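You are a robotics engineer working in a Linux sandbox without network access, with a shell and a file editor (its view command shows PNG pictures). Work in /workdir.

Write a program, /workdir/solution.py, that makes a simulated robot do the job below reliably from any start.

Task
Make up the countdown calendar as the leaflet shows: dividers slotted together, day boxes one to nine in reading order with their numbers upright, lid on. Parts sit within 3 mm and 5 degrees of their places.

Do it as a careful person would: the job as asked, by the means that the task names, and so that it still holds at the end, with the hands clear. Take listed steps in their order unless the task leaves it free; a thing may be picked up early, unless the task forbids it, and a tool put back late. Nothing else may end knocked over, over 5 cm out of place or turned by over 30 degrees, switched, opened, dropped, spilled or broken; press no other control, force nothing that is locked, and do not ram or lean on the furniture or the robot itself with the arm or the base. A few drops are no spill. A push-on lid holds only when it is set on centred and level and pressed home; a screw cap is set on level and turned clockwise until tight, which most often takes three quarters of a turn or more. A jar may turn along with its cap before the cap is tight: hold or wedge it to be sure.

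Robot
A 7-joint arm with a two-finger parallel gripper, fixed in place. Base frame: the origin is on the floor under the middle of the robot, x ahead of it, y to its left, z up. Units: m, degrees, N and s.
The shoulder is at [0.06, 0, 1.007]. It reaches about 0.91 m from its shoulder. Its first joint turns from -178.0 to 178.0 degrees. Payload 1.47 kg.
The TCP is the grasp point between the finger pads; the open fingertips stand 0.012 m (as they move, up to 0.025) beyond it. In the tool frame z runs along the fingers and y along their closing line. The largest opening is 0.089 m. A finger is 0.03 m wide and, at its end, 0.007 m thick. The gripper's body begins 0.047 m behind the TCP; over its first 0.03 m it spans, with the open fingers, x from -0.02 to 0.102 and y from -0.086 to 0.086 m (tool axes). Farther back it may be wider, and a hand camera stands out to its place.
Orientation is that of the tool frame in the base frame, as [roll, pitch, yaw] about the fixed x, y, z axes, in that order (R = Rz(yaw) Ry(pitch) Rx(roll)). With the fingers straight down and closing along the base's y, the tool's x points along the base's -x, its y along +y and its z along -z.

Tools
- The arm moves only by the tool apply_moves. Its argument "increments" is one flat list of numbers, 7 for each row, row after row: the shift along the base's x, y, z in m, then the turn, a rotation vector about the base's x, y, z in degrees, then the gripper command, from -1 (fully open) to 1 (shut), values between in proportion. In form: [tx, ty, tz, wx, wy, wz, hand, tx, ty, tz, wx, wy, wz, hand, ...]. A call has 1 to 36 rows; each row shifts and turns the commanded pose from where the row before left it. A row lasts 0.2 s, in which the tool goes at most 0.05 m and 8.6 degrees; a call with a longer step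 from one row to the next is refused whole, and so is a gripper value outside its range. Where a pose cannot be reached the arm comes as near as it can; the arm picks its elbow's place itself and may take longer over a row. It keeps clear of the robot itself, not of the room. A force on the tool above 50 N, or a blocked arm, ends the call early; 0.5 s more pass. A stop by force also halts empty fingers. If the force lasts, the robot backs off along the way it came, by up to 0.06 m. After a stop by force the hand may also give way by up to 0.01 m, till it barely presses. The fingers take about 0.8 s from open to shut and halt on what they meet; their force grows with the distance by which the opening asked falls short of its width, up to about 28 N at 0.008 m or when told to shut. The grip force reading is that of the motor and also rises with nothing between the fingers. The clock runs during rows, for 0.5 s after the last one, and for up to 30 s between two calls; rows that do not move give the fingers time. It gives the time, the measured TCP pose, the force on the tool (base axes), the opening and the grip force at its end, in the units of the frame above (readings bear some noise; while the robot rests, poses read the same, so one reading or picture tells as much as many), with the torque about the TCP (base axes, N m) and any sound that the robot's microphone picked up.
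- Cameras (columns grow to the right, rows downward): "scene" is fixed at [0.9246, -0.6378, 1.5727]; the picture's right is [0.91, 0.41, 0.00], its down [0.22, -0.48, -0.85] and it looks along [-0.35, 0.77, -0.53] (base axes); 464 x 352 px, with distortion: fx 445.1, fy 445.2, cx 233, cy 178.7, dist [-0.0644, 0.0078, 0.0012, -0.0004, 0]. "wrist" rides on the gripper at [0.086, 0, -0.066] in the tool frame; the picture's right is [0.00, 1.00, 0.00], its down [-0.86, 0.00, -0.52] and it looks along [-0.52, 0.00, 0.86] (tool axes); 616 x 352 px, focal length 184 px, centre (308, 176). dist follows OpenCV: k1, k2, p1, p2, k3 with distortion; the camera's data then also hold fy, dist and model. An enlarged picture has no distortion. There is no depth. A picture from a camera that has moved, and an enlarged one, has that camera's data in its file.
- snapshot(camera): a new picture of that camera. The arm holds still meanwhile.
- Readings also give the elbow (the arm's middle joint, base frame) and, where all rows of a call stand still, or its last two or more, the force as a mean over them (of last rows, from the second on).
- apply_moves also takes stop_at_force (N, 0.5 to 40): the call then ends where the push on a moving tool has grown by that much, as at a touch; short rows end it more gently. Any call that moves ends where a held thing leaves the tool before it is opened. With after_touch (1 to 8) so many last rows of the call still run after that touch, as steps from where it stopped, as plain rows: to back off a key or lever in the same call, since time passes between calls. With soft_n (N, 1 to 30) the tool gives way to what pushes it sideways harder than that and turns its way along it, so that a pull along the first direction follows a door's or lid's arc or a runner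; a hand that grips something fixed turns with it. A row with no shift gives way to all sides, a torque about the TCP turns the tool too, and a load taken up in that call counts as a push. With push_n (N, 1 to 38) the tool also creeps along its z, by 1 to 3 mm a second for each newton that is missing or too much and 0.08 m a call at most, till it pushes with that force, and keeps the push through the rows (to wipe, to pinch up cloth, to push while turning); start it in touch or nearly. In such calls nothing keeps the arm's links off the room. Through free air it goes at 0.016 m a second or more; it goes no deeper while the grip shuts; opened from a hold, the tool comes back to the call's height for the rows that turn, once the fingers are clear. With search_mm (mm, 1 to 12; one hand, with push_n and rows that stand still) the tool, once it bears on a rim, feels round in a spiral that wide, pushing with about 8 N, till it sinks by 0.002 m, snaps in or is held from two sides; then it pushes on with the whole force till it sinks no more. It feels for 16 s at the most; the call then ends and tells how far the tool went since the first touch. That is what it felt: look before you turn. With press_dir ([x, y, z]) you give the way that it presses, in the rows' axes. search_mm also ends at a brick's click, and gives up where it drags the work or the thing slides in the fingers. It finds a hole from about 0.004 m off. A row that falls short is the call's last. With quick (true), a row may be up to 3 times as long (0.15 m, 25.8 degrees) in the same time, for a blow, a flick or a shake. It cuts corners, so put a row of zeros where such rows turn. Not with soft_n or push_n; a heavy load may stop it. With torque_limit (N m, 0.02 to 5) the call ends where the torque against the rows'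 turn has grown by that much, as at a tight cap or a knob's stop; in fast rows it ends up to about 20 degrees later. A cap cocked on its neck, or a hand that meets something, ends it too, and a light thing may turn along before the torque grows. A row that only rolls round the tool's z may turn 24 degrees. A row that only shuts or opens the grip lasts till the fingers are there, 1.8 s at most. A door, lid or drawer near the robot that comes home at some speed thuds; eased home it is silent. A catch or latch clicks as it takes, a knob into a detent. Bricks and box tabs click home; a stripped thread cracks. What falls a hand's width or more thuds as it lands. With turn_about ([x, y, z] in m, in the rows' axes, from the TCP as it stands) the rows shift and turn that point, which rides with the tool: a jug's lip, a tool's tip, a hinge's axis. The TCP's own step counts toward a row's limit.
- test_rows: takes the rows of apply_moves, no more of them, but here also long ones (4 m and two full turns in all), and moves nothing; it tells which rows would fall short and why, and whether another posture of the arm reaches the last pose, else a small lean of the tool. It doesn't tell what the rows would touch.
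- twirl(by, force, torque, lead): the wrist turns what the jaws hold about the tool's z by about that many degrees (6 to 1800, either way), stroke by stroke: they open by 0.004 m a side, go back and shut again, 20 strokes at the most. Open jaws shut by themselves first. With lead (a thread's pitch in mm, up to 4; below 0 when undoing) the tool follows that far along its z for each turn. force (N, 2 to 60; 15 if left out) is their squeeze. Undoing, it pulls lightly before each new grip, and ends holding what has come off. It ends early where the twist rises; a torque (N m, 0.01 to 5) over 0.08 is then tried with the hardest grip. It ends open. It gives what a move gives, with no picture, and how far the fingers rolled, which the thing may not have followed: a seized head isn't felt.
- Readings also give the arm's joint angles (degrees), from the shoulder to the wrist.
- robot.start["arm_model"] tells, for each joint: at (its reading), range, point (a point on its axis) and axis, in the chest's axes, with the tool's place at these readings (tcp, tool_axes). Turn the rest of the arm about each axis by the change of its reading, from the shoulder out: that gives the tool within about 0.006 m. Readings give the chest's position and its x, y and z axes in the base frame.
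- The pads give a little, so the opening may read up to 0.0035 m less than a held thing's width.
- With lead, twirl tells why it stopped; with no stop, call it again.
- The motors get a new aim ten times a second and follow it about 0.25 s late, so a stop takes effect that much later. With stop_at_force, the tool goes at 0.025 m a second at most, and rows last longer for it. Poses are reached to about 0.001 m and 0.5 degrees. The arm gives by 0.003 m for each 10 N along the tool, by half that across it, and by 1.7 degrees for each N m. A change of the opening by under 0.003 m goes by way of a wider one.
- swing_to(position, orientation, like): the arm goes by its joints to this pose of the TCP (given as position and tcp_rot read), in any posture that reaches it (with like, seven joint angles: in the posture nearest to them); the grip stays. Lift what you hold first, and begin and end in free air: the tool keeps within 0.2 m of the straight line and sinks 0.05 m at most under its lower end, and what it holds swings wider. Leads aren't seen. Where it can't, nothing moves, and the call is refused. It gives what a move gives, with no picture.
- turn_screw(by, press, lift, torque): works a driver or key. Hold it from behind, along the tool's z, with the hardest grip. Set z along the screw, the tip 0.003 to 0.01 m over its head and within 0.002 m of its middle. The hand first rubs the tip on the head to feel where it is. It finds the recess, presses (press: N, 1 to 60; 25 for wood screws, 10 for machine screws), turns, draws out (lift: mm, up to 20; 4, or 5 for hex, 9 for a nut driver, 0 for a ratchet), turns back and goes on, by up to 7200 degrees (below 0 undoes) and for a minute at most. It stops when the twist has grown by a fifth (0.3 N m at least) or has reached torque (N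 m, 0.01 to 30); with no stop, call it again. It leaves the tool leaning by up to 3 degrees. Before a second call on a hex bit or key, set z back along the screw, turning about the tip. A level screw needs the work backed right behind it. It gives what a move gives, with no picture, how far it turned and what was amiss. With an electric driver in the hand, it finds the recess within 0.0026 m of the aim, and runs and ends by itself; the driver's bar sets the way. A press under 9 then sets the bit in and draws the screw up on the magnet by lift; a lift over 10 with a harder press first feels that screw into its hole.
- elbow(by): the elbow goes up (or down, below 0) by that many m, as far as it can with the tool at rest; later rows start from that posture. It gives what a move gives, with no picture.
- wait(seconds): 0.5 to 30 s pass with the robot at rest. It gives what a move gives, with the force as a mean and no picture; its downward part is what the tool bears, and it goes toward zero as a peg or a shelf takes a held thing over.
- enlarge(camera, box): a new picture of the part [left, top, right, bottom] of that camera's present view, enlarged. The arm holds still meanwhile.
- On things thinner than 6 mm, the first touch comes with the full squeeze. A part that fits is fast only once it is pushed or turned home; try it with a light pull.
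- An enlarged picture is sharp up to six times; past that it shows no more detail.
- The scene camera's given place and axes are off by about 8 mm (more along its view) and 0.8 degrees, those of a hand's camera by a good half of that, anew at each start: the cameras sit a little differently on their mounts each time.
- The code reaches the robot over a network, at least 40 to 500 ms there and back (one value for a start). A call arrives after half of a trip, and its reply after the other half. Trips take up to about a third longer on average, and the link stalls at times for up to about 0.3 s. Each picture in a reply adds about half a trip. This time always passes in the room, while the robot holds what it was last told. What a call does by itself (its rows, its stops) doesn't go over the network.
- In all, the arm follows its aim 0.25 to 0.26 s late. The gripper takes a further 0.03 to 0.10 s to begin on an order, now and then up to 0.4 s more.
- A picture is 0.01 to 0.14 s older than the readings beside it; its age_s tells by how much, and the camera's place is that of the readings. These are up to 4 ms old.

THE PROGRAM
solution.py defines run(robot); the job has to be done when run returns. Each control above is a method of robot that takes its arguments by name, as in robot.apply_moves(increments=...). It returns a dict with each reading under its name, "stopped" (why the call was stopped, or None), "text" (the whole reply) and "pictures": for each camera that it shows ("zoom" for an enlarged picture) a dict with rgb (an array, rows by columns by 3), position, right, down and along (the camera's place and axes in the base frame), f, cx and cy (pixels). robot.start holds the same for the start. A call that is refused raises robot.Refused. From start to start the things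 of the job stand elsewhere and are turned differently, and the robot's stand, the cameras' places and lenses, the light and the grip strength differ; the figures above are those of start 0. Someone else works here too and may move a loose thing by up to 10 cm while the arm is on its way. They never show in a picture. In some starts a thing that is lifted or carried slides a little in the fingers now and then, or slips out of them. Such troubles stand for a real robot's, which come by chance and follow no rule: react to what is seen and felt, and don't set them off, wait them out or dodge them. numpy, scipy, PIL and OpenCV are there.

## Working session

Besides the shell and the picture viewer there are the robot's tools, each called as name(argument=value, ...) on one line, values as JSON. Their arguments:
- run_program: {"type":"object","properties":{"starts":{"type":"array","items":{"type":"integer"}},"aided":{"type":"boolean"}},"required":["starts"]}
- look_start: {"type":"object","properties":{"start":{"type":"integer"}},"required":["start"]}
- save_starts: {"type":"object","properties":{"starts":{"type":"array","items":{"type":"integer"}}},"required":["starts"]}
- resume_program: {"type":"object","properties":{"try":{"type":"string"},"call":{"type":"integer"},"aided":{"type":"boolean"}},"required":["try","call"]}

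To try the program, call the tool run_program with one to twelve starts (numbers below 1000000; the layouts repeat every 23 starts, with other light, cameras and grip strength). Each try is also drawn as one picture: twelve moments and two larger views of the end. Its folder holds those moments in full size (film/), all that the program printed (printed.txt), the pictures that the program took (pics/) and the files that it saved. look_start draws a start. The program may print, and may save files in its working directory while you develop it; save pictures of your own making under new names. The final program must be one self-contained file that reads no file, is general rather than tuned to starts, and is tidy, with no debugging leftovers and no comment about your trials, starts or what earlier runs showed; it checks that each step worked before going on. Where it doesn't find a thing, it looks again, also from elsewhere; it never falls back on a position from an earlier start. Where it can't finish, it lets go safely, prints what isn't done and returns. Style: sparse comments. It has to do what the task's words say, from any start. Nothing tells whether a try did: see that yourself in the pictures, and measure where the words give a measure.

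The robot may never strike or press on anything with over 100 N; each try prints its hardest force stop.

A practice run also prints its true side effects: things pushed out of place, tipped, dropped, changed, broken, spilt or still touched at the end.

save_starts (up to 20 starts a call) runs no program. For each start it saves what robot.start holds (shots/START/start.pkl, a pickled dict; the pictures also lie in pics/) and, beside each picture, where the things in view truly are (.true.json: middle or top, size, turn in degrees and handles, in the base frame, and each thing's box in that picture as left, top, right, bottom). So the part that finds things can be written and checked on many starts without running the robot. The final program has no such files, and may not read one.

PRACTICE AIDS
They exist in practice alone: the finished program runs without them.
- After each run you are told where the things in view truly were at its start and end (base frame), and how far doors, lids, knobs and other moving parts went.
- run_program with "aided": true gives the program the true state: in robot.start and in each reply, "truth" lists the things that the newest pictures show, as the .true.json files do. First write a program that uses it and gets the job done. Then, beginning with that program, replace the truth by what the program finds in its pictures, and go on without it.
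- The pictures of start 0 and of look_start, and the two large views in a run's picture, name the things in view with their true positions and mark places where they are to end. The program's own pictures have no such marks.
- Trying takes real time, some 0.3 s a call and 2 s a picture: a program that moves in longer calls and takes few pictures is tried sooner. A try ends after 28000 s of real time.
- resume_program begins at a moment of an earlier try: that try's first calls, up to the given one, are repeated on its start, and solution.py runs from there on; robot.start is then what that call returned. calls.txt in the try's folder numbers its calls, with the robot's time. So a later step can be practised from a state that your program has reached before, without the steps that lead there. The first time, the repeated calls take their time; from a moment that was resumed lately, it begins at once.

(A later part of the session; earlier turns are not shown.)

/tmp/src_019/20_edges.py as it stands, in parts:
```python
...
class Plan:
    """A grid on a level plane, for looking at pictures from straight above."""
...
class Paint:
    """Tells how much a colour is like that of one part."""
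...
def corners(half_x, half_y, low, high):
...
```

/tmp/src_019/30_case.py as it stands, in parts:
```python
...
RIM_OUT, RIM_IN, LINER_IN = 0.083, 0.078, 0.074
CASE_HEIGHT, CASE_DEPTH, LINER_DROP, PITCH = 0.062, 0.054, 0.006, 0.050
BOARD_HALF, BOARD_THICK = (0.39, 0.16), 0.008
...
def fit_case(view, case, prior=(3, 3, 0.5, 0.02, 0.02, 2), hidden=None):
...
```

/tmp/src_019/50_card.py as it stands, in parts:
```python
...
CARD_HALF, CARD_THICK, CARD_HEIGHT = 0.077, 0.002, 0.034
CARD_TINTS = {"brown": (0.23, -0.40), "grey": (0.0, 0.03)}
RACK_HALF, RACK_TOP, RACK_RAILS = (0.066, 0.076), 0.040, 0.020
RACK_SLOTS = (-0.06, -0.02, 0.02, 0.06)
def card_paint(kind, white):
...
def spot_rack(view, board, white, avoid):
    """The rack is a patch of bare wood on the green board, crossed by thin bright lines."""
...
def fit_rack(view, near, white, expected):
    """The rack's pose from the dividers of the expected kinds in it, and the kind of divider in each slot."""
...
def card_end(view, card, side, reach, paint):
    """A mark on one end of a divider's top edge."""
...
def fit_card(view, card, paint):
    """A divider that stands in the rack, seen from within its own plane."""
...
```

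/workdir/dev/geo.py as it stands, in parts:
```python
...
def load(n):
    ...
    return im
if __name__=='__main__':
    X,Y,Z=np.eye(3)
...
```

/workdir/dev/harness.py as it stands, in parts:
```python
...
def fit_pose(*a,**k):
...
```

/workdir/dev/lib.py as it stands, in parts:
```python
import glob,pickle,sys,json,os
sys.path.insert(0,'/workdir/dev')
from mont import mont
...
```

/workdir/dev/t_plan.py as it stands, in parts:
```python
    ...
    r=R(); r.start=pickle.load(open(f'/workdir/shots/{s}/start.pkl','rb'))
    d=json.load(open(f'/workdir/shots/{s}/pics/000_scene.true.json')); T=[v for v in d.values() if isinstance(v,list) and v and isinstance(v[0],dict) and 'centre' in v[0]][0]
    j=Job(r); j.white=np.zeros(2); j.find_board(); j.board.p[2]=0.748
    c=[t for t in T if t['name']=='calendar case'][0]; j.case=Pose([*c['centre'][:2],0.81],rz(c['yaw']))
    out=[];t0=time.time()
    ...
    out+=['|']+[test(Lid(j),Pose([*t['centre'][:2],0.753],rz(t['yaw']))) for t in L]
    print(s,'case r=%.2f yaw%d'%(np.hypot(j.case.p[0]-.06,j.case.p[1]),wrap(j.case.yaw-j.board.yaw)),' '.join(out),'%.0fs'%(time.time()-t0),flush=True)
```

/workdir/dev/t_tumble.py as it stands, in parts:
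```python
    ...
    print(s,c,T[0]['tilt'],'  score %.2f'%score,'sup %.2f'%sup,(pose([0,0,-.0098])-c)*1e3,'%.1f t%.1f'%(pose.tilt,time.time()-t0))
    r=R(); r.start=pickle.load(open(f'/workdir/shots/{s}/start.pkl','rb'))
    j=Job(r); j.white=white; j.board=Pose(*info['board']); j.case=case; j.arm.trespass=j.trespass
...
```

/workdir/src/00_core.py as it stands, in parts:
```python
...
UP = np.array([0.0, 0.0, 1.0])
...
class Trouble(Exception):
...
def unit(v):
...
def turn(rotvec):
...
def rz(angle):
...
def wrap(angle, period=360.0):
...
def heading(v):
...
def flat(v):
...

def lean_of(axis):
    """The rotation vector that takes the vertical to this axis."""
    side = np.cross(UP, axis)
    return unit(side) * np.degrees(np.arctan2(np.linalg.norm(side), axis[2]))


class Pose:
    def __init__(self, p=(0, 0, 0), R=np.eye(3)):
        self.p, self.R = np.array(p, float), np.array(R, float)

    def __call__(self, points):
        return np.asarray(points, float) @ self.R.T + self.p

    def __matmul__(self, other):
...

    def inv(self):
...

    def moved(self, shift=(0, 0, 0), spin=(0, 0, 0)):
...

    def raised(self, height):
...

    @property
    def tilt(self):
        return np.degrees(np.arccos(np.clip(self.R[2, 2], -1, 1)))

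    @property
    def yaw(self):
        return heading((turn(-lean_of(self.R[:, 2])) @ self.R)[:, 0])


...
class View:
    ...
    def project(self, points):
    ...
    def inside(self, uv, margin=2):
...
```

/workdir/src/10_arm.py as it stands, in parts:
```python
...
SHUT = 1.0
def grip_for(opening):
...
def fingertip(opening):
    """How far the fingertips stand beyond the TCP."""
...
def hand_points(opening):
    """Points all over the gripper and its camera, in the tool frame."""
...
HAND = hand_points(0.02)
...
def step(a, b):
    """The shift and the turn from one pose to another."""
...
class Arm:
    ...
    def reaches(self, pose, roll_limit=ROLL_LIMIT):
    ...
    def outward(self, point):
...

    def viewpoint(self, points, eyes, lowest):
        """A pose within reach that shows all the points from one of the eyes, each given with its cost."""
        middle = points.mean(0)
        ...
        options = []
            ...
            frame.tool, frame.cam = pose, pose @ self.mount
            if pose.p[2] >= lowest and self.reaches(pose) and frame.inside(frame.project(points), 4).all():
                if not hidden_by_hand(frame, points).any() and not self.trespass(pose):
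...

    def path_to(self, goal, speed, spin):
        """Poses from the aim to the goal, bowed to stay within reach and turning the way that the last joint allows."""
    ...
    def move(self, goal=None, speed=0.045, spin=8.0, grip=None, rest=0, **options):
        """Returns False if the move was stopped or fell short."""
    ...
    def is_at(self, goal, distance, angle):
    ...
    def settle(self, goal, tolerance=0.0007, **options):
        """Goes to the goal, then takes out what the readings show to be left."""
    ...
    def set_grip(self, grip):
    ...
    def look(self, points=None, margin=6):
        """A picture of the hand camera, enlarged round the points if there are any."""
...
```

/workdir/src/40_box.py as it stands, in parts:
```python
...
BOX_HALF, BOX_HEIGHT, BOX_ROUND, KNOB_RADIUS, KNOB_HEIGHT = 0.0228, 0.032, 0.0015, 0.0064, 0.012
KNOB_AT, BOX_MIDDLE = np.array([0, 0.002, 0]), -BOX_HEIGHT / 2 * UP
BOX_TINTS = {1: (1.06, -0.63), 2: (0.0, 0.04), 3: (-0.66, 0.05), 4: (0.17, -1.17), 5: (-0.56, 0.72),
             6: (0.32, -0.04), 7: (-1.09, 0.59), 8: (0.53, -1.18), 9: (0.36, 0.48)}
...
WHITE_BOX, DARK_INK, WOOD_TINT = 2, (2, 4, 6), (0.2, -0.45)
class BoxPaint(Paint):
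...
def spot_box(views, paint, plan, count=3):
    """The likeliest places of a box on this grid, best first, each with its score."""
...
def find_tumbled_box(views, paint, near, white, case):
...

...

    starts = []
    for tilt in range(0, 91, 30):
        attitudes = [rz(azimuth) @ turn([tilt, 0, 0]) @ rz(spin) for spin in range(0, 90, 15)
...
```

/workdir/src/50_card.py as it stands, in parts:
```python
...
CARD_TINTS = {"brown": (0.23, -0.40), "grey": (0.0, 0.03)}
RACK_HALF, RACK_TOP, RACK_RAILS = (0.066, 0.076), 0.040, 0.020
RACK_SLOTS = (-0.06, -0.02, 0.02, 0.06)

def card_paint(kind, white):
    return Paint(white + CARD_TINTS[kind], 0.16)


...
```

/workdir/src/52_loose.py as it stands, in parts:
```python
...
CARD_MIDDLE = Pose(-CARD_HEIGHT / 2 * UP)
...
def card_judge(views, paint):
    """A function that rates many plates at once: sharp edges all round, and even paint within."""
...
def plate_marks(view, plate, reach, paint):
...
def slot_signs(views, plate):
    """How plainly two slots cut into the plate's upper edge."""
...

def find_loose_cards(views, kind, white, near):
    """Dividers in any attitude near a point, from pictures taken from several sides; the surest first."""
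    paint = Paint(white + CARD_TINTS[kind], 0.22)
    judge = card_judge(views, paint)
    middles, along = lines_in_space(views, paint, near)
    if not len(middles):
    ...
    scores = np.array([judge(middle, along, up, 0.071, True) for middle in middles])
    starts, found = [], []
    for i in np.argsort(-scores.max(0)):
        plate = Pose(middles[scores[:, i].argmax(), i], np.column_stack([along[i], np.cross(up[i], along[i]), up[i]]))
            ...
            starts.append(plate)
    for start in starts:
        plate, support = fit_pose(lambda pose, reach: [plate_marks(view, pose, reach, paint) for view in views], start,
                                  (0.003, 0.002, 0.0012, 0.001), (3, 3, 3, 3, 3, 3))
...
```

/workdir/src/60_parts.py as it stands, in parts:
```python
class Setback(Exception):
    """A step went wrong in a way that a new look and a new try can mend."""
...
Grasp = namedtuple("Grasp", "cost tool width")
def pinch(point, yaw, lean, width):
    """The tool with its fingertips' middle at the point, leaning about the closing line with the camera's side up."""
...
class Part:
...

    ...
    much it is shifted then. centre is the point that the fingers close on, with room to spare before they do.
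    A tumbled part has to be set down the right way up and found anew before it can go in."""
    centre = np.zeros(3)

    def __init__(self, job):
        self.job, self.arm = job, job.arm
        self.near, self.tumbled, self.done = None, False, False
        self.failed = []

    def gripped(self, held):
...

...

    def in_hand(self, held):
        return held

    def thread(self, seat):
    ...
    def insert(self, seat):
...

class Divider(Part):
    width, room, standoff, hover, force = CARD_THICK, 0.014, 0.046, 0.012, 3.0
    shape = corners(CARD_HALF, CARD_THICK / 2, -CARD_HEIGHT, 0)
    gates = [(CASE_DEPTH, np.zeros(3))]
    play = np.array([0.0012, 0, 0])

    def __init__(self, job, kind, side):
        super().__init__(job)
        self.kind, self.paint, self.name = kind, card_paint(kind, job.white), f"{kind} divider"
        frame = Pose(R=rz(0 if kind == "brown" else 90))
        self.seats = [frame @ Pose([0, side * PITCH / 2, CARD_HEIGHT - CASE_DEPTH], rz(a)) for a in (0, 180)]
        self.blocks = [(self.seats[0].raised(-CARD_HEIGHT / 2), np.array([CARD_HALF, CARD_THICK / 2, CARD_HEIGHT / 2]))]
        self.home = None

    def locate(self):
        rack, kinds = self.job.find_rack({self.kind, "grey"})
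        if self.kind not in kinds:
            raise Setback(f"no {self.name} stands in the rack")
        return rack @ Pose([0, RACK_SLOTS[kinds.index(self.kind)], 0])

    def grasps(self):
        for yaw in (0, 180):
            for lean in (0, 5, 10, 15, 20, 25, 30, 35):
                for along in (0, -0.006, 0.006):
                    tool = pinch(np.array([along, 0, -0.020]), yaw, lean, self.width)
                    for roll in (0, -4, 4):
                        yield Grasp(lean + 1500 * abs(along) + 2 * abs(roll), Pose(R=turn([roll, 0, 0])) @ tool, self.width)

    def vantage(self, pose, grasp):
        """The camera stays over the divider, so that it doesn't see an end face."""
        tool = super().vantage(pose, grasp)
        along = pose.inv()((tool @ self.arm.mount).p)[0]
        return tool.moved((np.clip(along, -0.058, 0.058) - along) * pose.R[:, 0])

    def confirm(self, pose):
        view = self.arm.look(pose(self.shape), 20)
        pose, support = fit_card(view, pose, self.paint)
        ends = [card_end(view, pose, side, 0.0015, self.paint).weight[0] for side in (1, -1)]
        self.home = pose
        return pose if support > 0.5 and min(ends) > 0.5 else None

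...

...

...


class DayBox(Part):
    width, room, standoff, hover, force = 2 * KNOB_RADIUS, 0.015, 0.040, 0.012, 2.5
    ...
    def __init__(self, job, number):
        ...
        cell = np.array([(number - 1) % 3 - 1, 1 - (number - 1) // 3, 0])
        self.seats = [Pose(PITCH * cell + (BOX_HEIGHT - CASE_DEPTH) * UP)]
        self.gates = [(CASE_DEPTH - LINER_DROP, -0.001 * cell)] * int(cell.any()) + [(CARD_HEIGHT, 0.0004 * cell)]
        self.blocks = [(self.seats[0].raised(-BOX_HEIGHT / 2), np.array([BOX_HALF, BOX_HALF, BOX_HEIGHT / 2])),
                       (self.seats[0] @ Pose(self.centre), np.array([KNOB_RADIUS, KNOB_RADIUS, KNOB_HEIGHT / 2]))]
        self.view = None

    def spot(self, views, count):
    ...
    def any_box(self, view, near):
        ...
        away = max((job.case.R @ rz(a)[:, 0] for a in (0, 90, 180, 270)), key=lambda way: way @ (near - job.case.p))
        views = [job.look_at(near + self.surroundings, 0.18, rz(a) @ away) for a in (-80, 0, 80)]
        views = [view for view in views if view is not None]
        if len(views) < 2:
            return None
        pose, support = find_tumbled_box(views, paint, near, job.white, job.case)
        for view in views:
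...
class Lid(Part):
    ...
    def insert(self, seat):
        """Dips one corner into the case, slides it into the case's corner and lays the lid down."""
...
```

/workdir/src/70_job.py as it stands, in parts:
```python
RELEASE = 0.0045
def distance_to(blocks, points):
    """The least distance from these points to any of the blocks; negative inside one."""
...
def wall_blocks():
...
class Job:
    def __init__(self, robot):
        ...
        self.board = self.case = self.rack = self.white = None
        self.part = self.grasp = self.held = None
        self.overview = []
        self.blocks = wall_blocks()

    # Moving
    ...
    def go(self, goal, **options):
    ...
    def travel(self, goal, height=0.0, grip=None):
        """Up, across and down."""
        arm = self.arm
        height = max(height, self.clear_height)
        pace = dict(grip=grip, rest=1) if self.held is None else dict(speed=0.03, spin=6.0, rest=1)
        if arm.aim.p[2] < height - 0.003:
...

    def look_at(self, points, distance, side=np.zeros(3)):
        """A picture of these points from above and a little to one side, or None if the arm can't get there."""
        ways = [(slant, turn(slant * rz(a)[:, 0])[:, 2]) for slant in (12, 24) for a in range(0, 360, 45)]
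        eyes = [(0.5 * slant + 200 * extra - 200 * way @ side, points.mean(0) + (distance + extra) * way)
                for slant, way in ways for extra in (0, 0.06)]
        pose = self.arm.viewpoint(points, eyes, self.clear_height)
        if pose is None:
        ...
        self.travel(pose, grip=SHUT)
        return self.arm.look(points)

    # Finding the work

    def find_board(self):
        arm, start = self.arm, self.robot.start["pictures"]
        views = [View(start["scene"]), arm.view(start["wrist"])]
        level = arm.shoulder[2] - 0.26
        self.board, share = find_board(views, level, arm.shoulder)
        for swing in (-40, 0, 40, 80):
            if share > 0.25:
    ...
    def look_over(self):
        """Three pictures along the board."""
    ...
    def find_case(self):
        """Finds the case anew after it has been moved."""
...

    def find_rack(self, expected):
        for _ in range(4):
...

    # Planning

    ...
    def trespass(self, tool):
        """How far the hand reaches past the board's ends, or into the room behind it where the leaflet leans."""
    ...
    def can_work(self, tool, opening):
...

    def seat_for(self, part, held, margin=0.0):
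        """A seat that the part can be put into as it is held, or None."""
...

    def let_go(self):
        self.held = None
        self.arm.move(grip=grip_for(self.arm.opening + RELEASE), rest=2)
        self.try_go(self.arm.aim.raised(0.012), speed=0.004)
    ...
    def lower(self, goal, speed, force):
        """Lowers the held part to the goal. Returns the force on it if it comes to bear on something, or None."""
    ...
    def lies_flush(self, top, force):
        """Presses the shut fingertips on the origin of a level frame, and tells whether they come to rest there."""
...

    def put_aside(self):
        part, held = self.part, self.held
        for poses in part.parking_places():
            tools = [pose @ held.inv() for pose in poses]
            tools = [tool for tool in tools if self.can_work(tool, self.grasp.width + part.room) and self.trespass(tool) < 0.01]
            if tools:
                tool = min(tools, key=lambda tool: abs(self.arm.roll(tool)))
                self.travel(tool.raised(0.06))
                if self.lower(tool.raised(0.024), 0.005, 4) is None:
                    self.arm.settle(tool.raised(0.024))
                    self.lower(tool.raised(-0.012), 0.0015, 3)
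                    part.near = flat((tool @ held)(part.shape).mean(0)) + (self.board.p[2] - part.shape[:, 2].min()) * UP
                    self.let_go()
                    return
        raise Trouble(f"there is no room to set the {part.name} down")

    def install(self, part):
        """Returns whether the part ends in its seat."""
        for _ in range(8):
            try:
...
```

View /tmp/m.png

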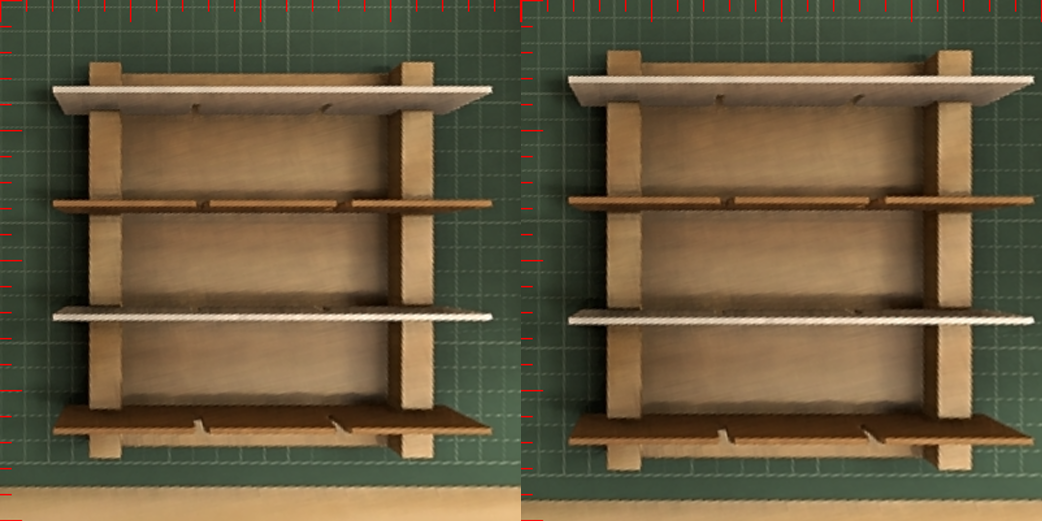

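```bash
cd /workdir; cp -r src /tmp/src_024; python - <<'E'
import re
def sub(f,a,b,n=1):
    s=open(f).read(); assert s.count(a)>=1,(f,a); assert n!=1 or s.count(a)==1,(f,a,s.count(a)); open(f,'w').write(s.replace(a,b))
L='src/52_loose.py'
sub(L,'''def find_loose_cards(views, kind, white, near):
    """Dividers in any attitude near a point, from pictures taken from several sides; the surest first."""
    paint = Paint(white + CARD_TINTS[kind], 0.22)
    judge = card_judge(views, paint)
''','''def fit_loose_card(views, card, kind, white):
    """A divider in any attitude. Returns its pose and the support that it has; the slots tell its top from its bottom."""
    paint = card_paint(kind, white, 0.22)
    plate, support = fit_pose(lambda pose, reach: [plate_marks(view, pose, reach, paint) for view in views],
                              card @ CARD_MIDDLE, (0.003, 0.002, 0.0012, 0.001), (3, 3, 3, 3, 3, 3))
    over = Pose(R=turn([180, 0, 0]))
    slots, plate = max(((slot_signs(views, pose), pose) for pose in (plate, plate @ over)), key=lambda f: f[0])
    return (plate @ over if kind == "grey" else plate) @ CARD_MIDDLE.inv(), support * (0.6 + 0.4 * slots)


def find_loose_cards(views, kind, white, near):
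    """Dividers in any attitude near a point, from pictures taken from several sides; the surest first."""
    paint = card_paint(kind, white, 0.22)
    judge = card_judge(views, paint)
''')
s=open(L).read()
i=s.index('    for start in starts:\n        plate, support')
s=s[:i]+'''    found = [fit_loose_card(views, start @ CARD_MIDDLE.inv(), kind, white) for start in starts]
    return [card for card, support in sorted(found, key=lambda f: -f[1]) if support > 0.45]
'''
s=s.replace('    starts, found = [], []\n','    starts = []\n')
open(L,'w').write(s)
C='src/50_card.py'
sub(C,'''def card_paint(kind, white):
    return Paint(white + CARD_TINTS[kind], 0.16)
''','''def card_paint(kind, white, tolerance=0.16):
    return Paint(white + CARD_TINTS[kind], tolerance)


def rack_blocks(rack, kinds):
    """The base, the rails and the dividers in the rack, each as a pose and its half sizes."""
    blocks = [([0, 0, -RACK_TOP], [*RACK_HALF, RACK_TOP - CARD_HEIGHT - 0.003])]
    blocks += [([x, 0, -RACK_TOP], [0.006, RACK_HALF[1], RACK_RAILS]) for x in (-0.06, 0.06)]
    blocks += [([0, y, -RACK_TOP], [CARD_HALF, 0.003, RACK_TOP]) for y, kind in zip(RACK_SLOTS, kinds) if kind]
    return [(rack @ Pose(middle), np.array(half)) for middle, half in blocks]
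''')
sub(C,'RACK_HALF, RACK_TOP','RACK_HALF, RACK_TOP')
A='src/10_arm.py'
sub(A,'''    def viewpoint(self, points, eyes, lowest):
        """A pose within reach that shows all the points from one of the eyes, each given with its cost."""''',
'''    def viewpoint(self, points, eyes, lowest):
        """A pose within reach and above lowest([pose]) that shows the points from one of the eyes, given with costs."""''')
sub(A,'if pose.p[2] >= lowest and self.reaches(pose)','if pose.p[2] >= lowest([pose]) and self.reaches(pose)')
sub('src/00_core.py','''def lean_of(axis):''','''def slant(axis):
    """The angle between a unit vector and the vertical."""
    return np.degrees(np.arccos(np.clip(axis[2], -1, 1)))


def lean_of(axis):''')
sub('src/00_core.py','return np.degrees(np.arccos(np.clip(self.R[2, 2], -1, 1)))','return slant(self.R[:, 2])')

P='src/60_parts.py'
sub(P,'''    A tumbled part has to be set down the right way up and found anew before it can go in."""
    centre = np.zeros(3)

    def __init__(self, job):
        self.job, self.arm = job, job.arm
        self.near, self.tumbled, self.done = None, False, False
        self.failed = []
''','''    A tumbled part is one that has fallen and may lie in any attitude, up to a height of tallest; clutter lies round
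    it. The hand slants by steepest at most when it grasps."""
    centre, tallest, steepest = np.zeros(3), 0.0, 53

    def __init__(self, job):
        self.job, self.arm = job, job.arm
        self.near, self.parked, self.tumbled, self.done = None, None, False, False
        self.failed, self.clutter = [], []

    def onward_cost(self, grasp):
        return 22 * (self.job.seat_for(self, grasp.tool.inv(), 0.003) is None)
''')
sub(P,'''    def in_hand(self, held):
        return held
''','''    def ways(self, pose, tool):
        """The direction from which the fingers come, and the one in which they lift."""
        back = -tool.R[:, 2] if self.tumbled else pose.R[:, 2]
        return back, unit(back + UP)

    def in_hand(self, held):
        return held
''')
s=open(P).read()
i=s.index('class Divider(Part):'); j=s.index('class DayBox(Part):')
s=s[:i]+'''class Divider(Part):
    """One that has fallen flat is taken by its long edges, stood on end against the case's wall, and grasped anew."""
    width, room, standoff, hover, force = CARD_THICK, 0.014, 0.046, 0.012, 3.0
    tallest, steepest = 2 * CARD_HALF + 0.01, 73
    shape = corners(CARD_HALF, CARD_THICK / 2, -CARD_HEIGHT, 0)
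    gates = [(CASE_DEPTH, np.zeros(3))]
    play = np.array([0.0012, 0, 0])

    def __init__(self, job, kind, side):
        super().__init__(job)
        self.kind, self.paint, self.name = kind, card_paint(kind, job.white), f"{kind} divider"
        frame = Pose(R=rz(0 if kind == "brown" else 90))
        self.seats = [frame @ Pose([0, side * PITCH / 2, CARD_HEIGHT - CASE_DEPTH], rz(a)) for a in (0, 180)]
        self.blocks = [(self.seats[0] @ CARD_MIDDLE, np.array([CARD_HALF, CARD_THICK / 2, CARD_HEIGHT / 2]))]
        self.home = self.rests = None

    def locate(self):
        """Looks where it was last left, then in the rack, then all over the board."""
        job = self.job
        self.home, self.rests, self.clutter, self.tumbled = None, None, [], True
        if self.near is not None:
            job.check_case()
            pose = self.parked and self.measure(self.parked) or self.search(self.near)
            if pose:
                return pose
        if job.find_rack({self.kind, "grey"}) and self.kind in job.racked:
            self.tumbled = False
            return job.rack @ Pose([0, RACK_SLOTS[job.racked.index(self.kind)], 0])
        places = [job.board([x, y, 0]) for x in (-0.3, -0.15, 0, 0.15, 0.3) for y in (-0.07, 0.08)]
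        for near in sorted(places, key=lambda place: np.linalg.norm(place - (job.rack or job.case).p)):
            pose = self.search(near)
            if pose:
                return pose
        raise Setback(f"the {self.name} was not found")

    def search(self, near):
        job = self.job
        middle = flat(near) + (job.board.p[2] + 0.04) * UP
        views = job.look_round(middle + corners(0.115, 0.115, 0, 0), 0.22, self.arm.outward(middle), 120)
        axis = np.outer([-0.06, 0, 0.06], [1, 0, 0]) + CARD_MIDDLE.p
        racked = rack_blocks(job.rack, ["any"] * 4) if job.rack else []

        def lies_in(blocks, card):
            return all(distance_to(blocks, card(axis[[i]])) < 0.003 for i in range(3))

        cards = [card for card in find_loose_cards(views, self.kind, job.white, middle + 0.02 * UP)
                 if not lies_in(job.blocks, job.case.inv() @ card)]
        for card in sorted(cards, key=lambda card: lies_in(racked, card))[:2]:
            card = self.measure(card)
            if card:
                self.clutter = [block for block in job.clutter(views, card((axis))) if not lies_in([block], card)]
                return card
        return None

    def measure(self, guess):
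        job = self.job
        face = guess.R[:, 1] * np.sign(guess.R[2, 1])
        side = unit(flat(face) + 0.2 * self.arm.outward(guess.p))
        views = job.look_round(guess(self.shape), 0.2, side, 70, (24, 36))
        card, support = fit_loose_card(views, guess, self.kind, job.white) if views else (None, 0)
        if support < 0.5:
            return None
        job.peak = card(self.shape)[:, 2].max()
        return card

    def face_pinches(self, places, depths, rolls):
        for yaw, lean, along, depth in product((0, 180), range(0, 36, 5), places, depths):
            tool = pinch(np.array([along, 0, -depth]), yaw, lean, self.width)
            cost = lean + 1500 * min(abs(along), 0.005 + abs(along) / 3) + 1500 * (0.02 - depth)
            for roll in rolls:
                yield Grasp(cost + 2 * abs(roll), Pose(R=turn([roll, 0, 0])) @ tool, self.width)

    def edge_pinches(self, places):
        for face, yaw, lean, along in product((90, -90), (0, 180), range(-30, 41, 10), places):
            for depth in (0.008, 0.005, 0.002):
                tool = Pose(R=turn([face, 0, 0])) @ pinch(np.array([along, 0, -depth]), yaw, lean, CARD_HEIGHT)
                yield Grasp(0.3 * abs(lean) + 300 * abs(along) + 2000 * (0.008 - depth), CARD_MIDDLE @ tool, CARD_HEIGHT)

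    def grasps(self):
        yield from self.face_pinches((0, -0.006, 0.006), [0.02, 0.014][:1 + self.tumbled], (0, -4, 4))
        if self.tumbled:
            places = np.arange(-3, 4) * 0.015
            over = CARD_MIDDLE @ Pose(R=turn([180, 0, 0])) @ CARD_MIDDLE.inv()
            for grasp in self.face_pinches(places, [0.014], (0, -12, 12)):
                yield from (grasp, grasp._replace(tool=over @ grasp.tool))
            yield from self.edge_pinches(places)

    def leaning_places(self):
        """Poses on end inside the case, from which the divider can be grasped so that it goes into its seat."""
        job = self.job
        if self.rests is None:
            good = [grasp.tool for grasp in self.face_pinches((0, -0.006, 0.006), [0.014], [0])
                    if job.seat_for(self, grasp.tool.inv(), 0.003)]
            wall = Pose([0, LINER_IN - CARD_THICK / 2 - 0.0015, -LINER_DROP], turn([-7, 0, 0]))
            on_end = wall @ Pose((CARD_HALF - CASE_DEPTH + LINER_DROP) * UP, turn([0, 90, 0]))
            poses = [job.case @ Pose(R=rz(a)) @ on_end @ Pose(R=turn([b, 0, 0]) @ rz(c)) @ CARD_MIDDLE.inv()
                     for a, b, c in product((0, 90, 180, 270), (0, 180), (0, 180))]
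            self.rests = [pose for pose in poses if any(job.can_grasp(self, pose @ tool, self.width) for tool in good)]
        return self.rests

    def onward_cost(self, grasp):
        if self.job.seat_for(self, grasp.tool.inv(), 0.003):
            return 0
        tool = self.job.parking_tool(self.leaning_places(), grasp.tool.inv(), grasp.width + self.room)
        return np.inf if tool is None else 50 + 0.5 * slant(-tool.R[:, 2])

    def vantage(self, pose, grasp):
        """The camera stays over the divider, so that it doesn't see an end face."""
        if self.tumbled:
            return pose @ grasp @ Pose(-self.standoff * UP)
        tool = super().vantage(pose, grasp)
        along = pose.inv()((tool @ self.arm.mount).p)[0]
        return tool.moved((np.clip(along, -0.058, 0.058) - along) * pose.R[:, 0])

    def ways(self, pose, tool):
        return super().ways(pose, tool)[0], UP

    def confirm(self, pose):
        if self.tumbled:
            return pose
        view = self.arm.look(pose(self.shape), 20)
        pose, support = fit_card(view, pose, self.paint)
        ends = [card_end(view, pose, side, 0.0015, self.paint).weight[0] for side in (1, -1)]
        self.home = pose
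        return pose if support > 0.5 and min(ends) > 0.5 else None

    def gripped(self, held):
        axis = held.R[:, np.abs(held.R[1]).argmax()]
        R = turn(np.degrees(np.cross(axis * np.sign(axis[1]), [0, 1, 0]))) @ held.R
        return Pose((held @ CARD_MIDDLE).p * [1, 0, 1], R) @ CARD_MIDDLE.inv()

    def parking_places(self):
        if self.home and self.job.seat_for(self, self.job.held):
            yield [self.home]
        self.rests = None
        yield self.leaning_places()

    def seated(self, seat):
        return self.job.lies_flush(seat, 5)


'''.replace('card((axis))','card(axis)')+s[j:]
open(P,'w').write(s)
sub(P,'''        self.seats = [Pose(PITCH * cell + (BOX_HEIGHT - CASE_DEPTH) * UP)]
''','''        self.seat = Pose(PITCH * cell + (BOX_HEIGHT - CASE_DEPTH) * UP)
''')
sub(P,'''        self.blocks = [(self.seats[0].raised(-BOX_HEIGHT / 2), np.array([BOX_HALF, BOX_HALF, BOX_HEIGHT / 2])),
                       (self.seats[0] @ Pose(self.centre), np.array([KNOB_RADIUS, KNOB_RADIUS, KNOB_HEIGHT / 2]))]
        self.view = None
''','''        self.blocks = [(self.seat @ Pose(BOX_MIDDLE), np.array([BOX_HALF, BOX_HALF, BOX_HEIGHT / 2])),
                       (self.seat @ Pose(self.centre), np.array([KNOB_RADIUS, KNOB_RADIUS, KNOB_HEIGHT / 2]))]
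        self.view = None

    @property
    def seats(self):
        """A tumbled box has to be set down the right way up and found anew before it can go in."""
        return [] if self.tumbled else [self.seat]

    def gripped(self, held):
        return held if self.tumbled else super().gripped(held)
''')
sub(P,'''        views = [job.look_at(near + self.surroundings, 0.18, rz(a) @ away) for a in (-80, 0, 80)]
        views = [view for view in views if view is not None]
        if len(views) < 2:
            return None
''','''        views = job.look_round(near + self.surroundings, 0.18, away, 80)
        if not views:
            return None
''')

J='src/70_job.py'
sub(J,'''        self.overview = []
        self.blocks = wall_blocks()
''','''        self.overview, self.racked = [], []
        self.blocks, self.peak = wall_blocks(), 0.0
''')
sub(J,'''    @property
    def clear_height(self):
        """How high the TCP has to be to pass over everything with what it holds."""
        rim = self.board.p[2] + CASE_HEIGHT
        if self.held is None:
            return rim + 0.045
        return rim + 0.019 + max(0.026, self.arm.aim.p[2] - (self.arm.aim @ self.held)(self.part.shape)[:, 2].min())
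''','''    def clear_height(self, tools):
        """How high the TCP has to be for the hand and its load to pass over everything, turned as in these poses."""
        points = HAND if self.held is None else np.vstack([HAND, self.held(self.part.shape)])
        sag = max(-(points @ tool.R[2]).min() for tool in tools)
        return max(self.board.p[2] + CASE_HEIGHT, self.peak) + 0.019 + max(sag, 0.026)
''')
sub(J,'''            self.held = None
            part.near = below''','''            self.held, self.peak = None, self.board.p[2] + part.tallest
            part.near = below''')
sub(J,'height = max(height, self.clear_height)\n','height = max(height, self.clear_height(arm.path_to(goal, 1, 15)))\n')
sub(J,'''    def look_at(self, points, distance, side=np.zeros(3)):
        """A picture of these points from above and a little to one side, or None if the arm can't get there."""
        ways = [(slant, turn(slant * rz(a)[:, 0])[:, 2]) for slant in (12, 24) for a in range(0, 360, 45)]
        eyes = [(0.5 * slant + 200 * extra - 200 * way @ side, points.mean(0) + (distance + extra) * way)
                for slant, way in ways for extra in (0, 0.06)]
''','''    def look_at(self, points, distance, side=np.zeros(3), slants=(12, 24)):
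        """A picture of these points from above and a little to one side, or None if the arm can't get there."""
        ways = [turn(angle * rz(a)[:, 0])[:, 2] for angle in slants for a in range(0, 360, 45)]
        eyes = [(0.5 * slant(way) + 200 * extra - 200 * way @ side, points.mean(0) + (distance + extra) * way)
                for way in ways for extra in (0, 0.06, 0.12)]
''')
sub(J,'''        return self.arm.look(points)

    # Finding the work
''','''        return self.arm.look(points)

    def look_round(self, points, distance, side, apart, slants=(12, 24)):
        """Pictures from this side and from this many degrees to its left and right; none unless there are two."""
        views = [self.look_at(points, distance, rz(a) @ side, slants) for a in (-apart, 0, apart)]
        views = [view for view in views if view is not None]
        return views if len(views) > 1 else []

    # Finding the work
''')
s=open(J).read()
i=s.index('    def find_rack(self, expected):'); j=s.index('    # Planning')
s=s[:i]+'''    def check_case(self):
        view = self.look_at(self.case(corners(0.1, 0.1, 0, 0)), 0.24)
        case, support = fit_case(view, self.case) if view else (None, 0)
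        if support < 0.4:
            self.find_case()
        else:
            self.case = case

    def find_rack(self, expected):
        """Finds the rack by the dividers in it, and notes the kind in each slot. Returns whether it was found."""
        rack = self.rack
        for _ in range(4):
            if rack is None:
                _, rack = max((spot_rack(view, self.board, self.white, self.case) for view in self.overview),
                              key=lambda f: f[0])
            view = self.look_at(rack(corners(0.09, 0.085, 0, 0)), 0.22)
            if view is not None:
                _, near = spot_rack(view, self.board, self.white, self.case)
                rack, kinds, worth = fit_rack(view, near, self.white, expected)
                if worth > 0.5 and view.inside(view.project(rack(corners(0.082, 0.062, 0, 0)))).all():
                    self.rack, self.racked = rack, kinds
                    return True
                if worth > 0.5:
                    continue
            rack = None
            self.look_over()
        return False

    def clutter(self, views, points):
        """Blocks for the board, the case's floor, the rack, and the boxes that the views show near these points."""
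        blocks = [(self.board.raised(-0.013), np.array([*BOARD_HALF, 0.01])),
                  (self.case.raised(-CASE_DEPTH - 0.013), np.array([RIM_IN, RIM_IN, 0.01]))]
        blocks += rack_blocks(self.rack, self.racked) if self.rack else []
        plan = Plan(Pose(flat(points.mean(0)) + (self.board.p[2] + BOX_HEIGHT - 0.004) * UP), 0.18, 0.18, 0.0025)
        for number in BOX_TINTS:
            (score, point), = spot_box(views, BoxPaint(number, self.white), plan, 1)
            if score > 0.3 and not (number == WHITE_BOX and np.linalg.norm(flat((points - point).T[:, 0]) * 0 + (points - point)[:, :2].min(0) * 0) > 1):
                blocks.append((Pose(point - 0.008 * UP), np.array([0.028, 0.028, 0.02])))
        return blocks

'''+s[j:]
s=s.replace('''            if score > 0.3 and not (number == WHITE_BOX and np.linalg.norm(flat((points - point).T[:, 0]) * 0 + (points - point)[:, :2].min(0) * 0) > 1):
''','''            if score > 0.3 and np.linalg.norm((points - point)[:, :2], axis=1).min() > 0.033:
''')
i=s.index('    def seat_for(self, part'); j=s.index('    def let_go(self):')
s=s[:i]+'''    def can_grasp(self, part, tool, width):
        return slant(-tool.R[:, 2]) < part.steepest and self.can_work(tool, width + part.room + 0.002)

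    def seat_for(self, part, held, margin=0.0):
        """A seat that the part can be put into as it is held, or None."""
        tools = [(seat, self.case @ seat @ held.inv()) for seat in part.seats]
        tools.sort(key=lambda t: abs(self.arm.roll(t[1])))
        return next((seat for seat, tool in tools if self.can_work(tool, part.width + RELEASE + margin)), None)

    def parking_tool(self, poses, held, opening):
        """The easiest pose of the hand that brings what it holds to one of these poses, or None."""
        tools = [pose @ held.inv() for pose in poses]
        tools = sorted((tool for tool in tools if tool.R[2, 2] < 0), key=lambda tool: abs(self.arm.roll(tool)))
        return next((tool for tool in tools if self.can_work(tool, opening) and self.trespass(tool) < 0.01), None)

    def choose_grasp(self, part, pose):
        def first_cost(grasp):
            tool = pose @ grasp.tool
            tried = sum(np.all(np.abs(step(tool, failed)) < [0.01] * 3 + [20] * 3) for failed in part.failed)
            return grasp.cost + 0.03 * abs(self.arm.roll(tool)) + 120 * tried

        best = (np.inf, None)
        grasps = (grasp for grasp in part.grasps() if slant(-pose.R @ grasp.tool.R[:, 2]) < part.steepest)
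        for cost, grasp in sorted(((first_cost(grasp), grasp) for grasp in grasps), key=lambda option: option[0]):
            if cost >= best[0]:
                break
            tool = pose @ grasp.tool
            if self.can_grasp(part, tool, grasp.width):
                overlap = 0.002 - distance_to(part.clutter, tool(hand_points(grasp.width + part.room)))
                cost += 1500 * self.trespass(tool) + (overlap > 0) * 40 + 5000 * max(overlap, 0)
                if cost < best[0]:
                    best = min(best, (cost + part.onward_cost(grasp), grasp), key=lambda option: option[0])
        if best[1] is None:
            raise Setback(f"the {part.name} cannot be reached where it lies")
        return best[1]

    # Handling

    def pick(self, part):
        arm = self.arm
        pose = part.locate()
        part.near, part.parked = pose.p, None
        grasp = self.choose_grasp(part, pose)
        vantage = part.vantage(pose, grasp.tool)
        self.travel(vantage, grip=grip_for(grasp.width + part.room))
        arm.settle(vantage, 0.0015)
        pose = part.confirm(pose)
        if pose is None:
            raise Setback(f"the {part.name} is no longer where it was seen")
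        goal = pose @ grasp.tool
        back, lift = part.ways(pose, goal)
        above = goal.moved(0.55 * part.standoff * back)
        part.failed.append(goal)
        self.go(above, speed=0.005, stop_at_force=4)
        arm.settle(above)
        if arm.move(goal, speed=0.002, stop_at_force=3):
            arm.settle(goal, 0.001)
        elif not arm.is_at(goal, 0.003, 3):
            raise Setback(f"the fingers met something on their way to the {part.name}")
        arm.set_grip(SHUT)
        if abs(arm.opening - grasp.width) > min(0.003, 0.6 * grasp.width):
            self.let_go()
            raise Setback(f"the grasp of the {part.name} failed")
        part.failed.pop()
        self.part, self.grasp, self.held, self.peak = part, grasp, part.gripped(arm.pose.inv() @ pose), 0.0
        self.go(arm.aim.moved(0.02 * lift), speed=0.004, stop_at_force=12)

'''+s[j:]
s=s.replace('''    def let_go(self):
        self.held = None
        self.arm.move(grip=grip_for(self.arm.opening + RELEASE), rest=2)''','''    def let_go(self, room=RELEASE):
        self.held = None
        self.arm.move(grip=grip_for(self.arm.opening + room), rest=2)''')
i=s.index('    def put_aside(self):'); j=s.index('    def install(self, part):')
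s=s[:i]+'''    def put_aside(self):
        part, held = self.part, self.held
        for poses in part.parking_places():
            tool = self.parking_tool(poses, held, self.grasp.width + part.room)
            if tool is None:
                continue
            self.travel(tool.raised(0.06))
            if self.lower(tool.raised(0.024), 0.005, 4) is None:
                self.arm.settle(tool.raised(0.024))
                self.lower(tool.raised(-0.012), 0.0015, 3)
                part.parked = self.arm.pose @ held
                body = part.parked(part.shape)
                part.near = flat(body.mean(0)) + (self.board.p[2] - part.shape[:, 2].min()) * UP
                self.peak = body[:, 2].max()
                self.let_go(part.room)
                return
        raise Trouble(f"there is no room to set the {part.name} down")

'''+s[j:]
open(J,'w').write(s)
E
grep -n "def distance_to" -A8 src/70_job.py | head -12
cat > dev/t_lean.py <<'E'
import sys,time; sys.path.insert(0,'/workdir/dev')
from lib import *
class R: pass
def setup(s):
    r=R(); r.start=pickle.load(open(f'/workdir/shots/{s}/start.pkl','rb'))
    d=json.load(open(f'/workdir/shots/{s}/pics/000_scene.true.json')); T=[v for v in d.values() if isinstance(v,list) and v and isinstance(v[0],dict) and 'centre' in v[0]][0]
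    j=Job(r); j.white=np.zeros(2); j.find_board(); j.board.p[2]=0.748
    c=[t for t in T if t['name']=='calendar case'][0]; j.case=Pose([*c['centre'][:2],0.81],rz(c['yaw']))
    return j,T
if __name__=='__main__':
  for s in map(int,sys.argv[1:]):
    j,T=setup(s); t0=time.time(); out=[]
    for p in [Divider(j,k,sd) for k in('brown','grey') for sd in(1,-1)]:
        p.tumbled=True
        rests=p.leaning_places()
        ok={}
        for g in p.edge_pinches([-.045,-.03,-.015,0,.015,.03,.045]):
            if abs(g.tool([0,0,fingertip(.034)])[1])>0.003: continue
            lean=round(np.degrees(np.arcsin(g.tool.R[0,2]*g.tool.R[0,0]/abs(g.tool.R[0,0]))))
            ok[lean]=ok.get(lean,0)+(j.parking_tool(rests,g.tool.inv(),.048) is not None)
        out.append('%d:%s'%(len(rests),','.join(str(ok[k]) for k in sorted(ok))))
        j.blocks+=p.blocks
    print(s,'r=%.2f yaw%d'%(np.hypot(j.case.p[0]-.06,j.case.p[1]),wrap(j.case.yaw-heading(j.arm.outward(j.case.p)),90)),'  '.join(out),'%.0fs'%(time.time()-t0),flush=True)
E
python dev/t_lean.py 0 1 2 3 4 5 6 7 8 9 10 11
```

```text
6:def distance_to(blocks, points):
7-    """The least distance from these points to any of the blocks; negative inside one."""
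8-    least = np.inf
9-    for pose, half in blocks:
10-        q = np.abs((points - pose.p) @ pose.R) - half
11-        least = min(least, (np.linalg.norm(np.maximum(q, 0), axis=1) + np.minimum(q.max(1), 0)).min())
12-    return least
13-
14-Traceback (most recent call last):
  File "<stdin>", line 45, in <module>
  File "<stdin>", line 3, in sub
AssertionError: ('src/50_card.py', 'RACK_HALF, RACK_TOP', 2)
Traceback (most recent call last):
  File "/workdir/dev/t_lean.py", line 15, in <module>
    rests=p.leaning_places()
          ^^^^^^^^^^^^^^^^
AttributeError: 'Divider' object has no attribute 'leaning_places'. Did you mean: 'parking_places'?
```

```bash
ls -t /tmp/bash_jobs.*/ | head -3; for d in $(ls -td /tmp/bash_jobs.*/* | head -2); do ls $d; done
```

```text
2e22d4415e87
pid
stderr
stdout
waiter
```

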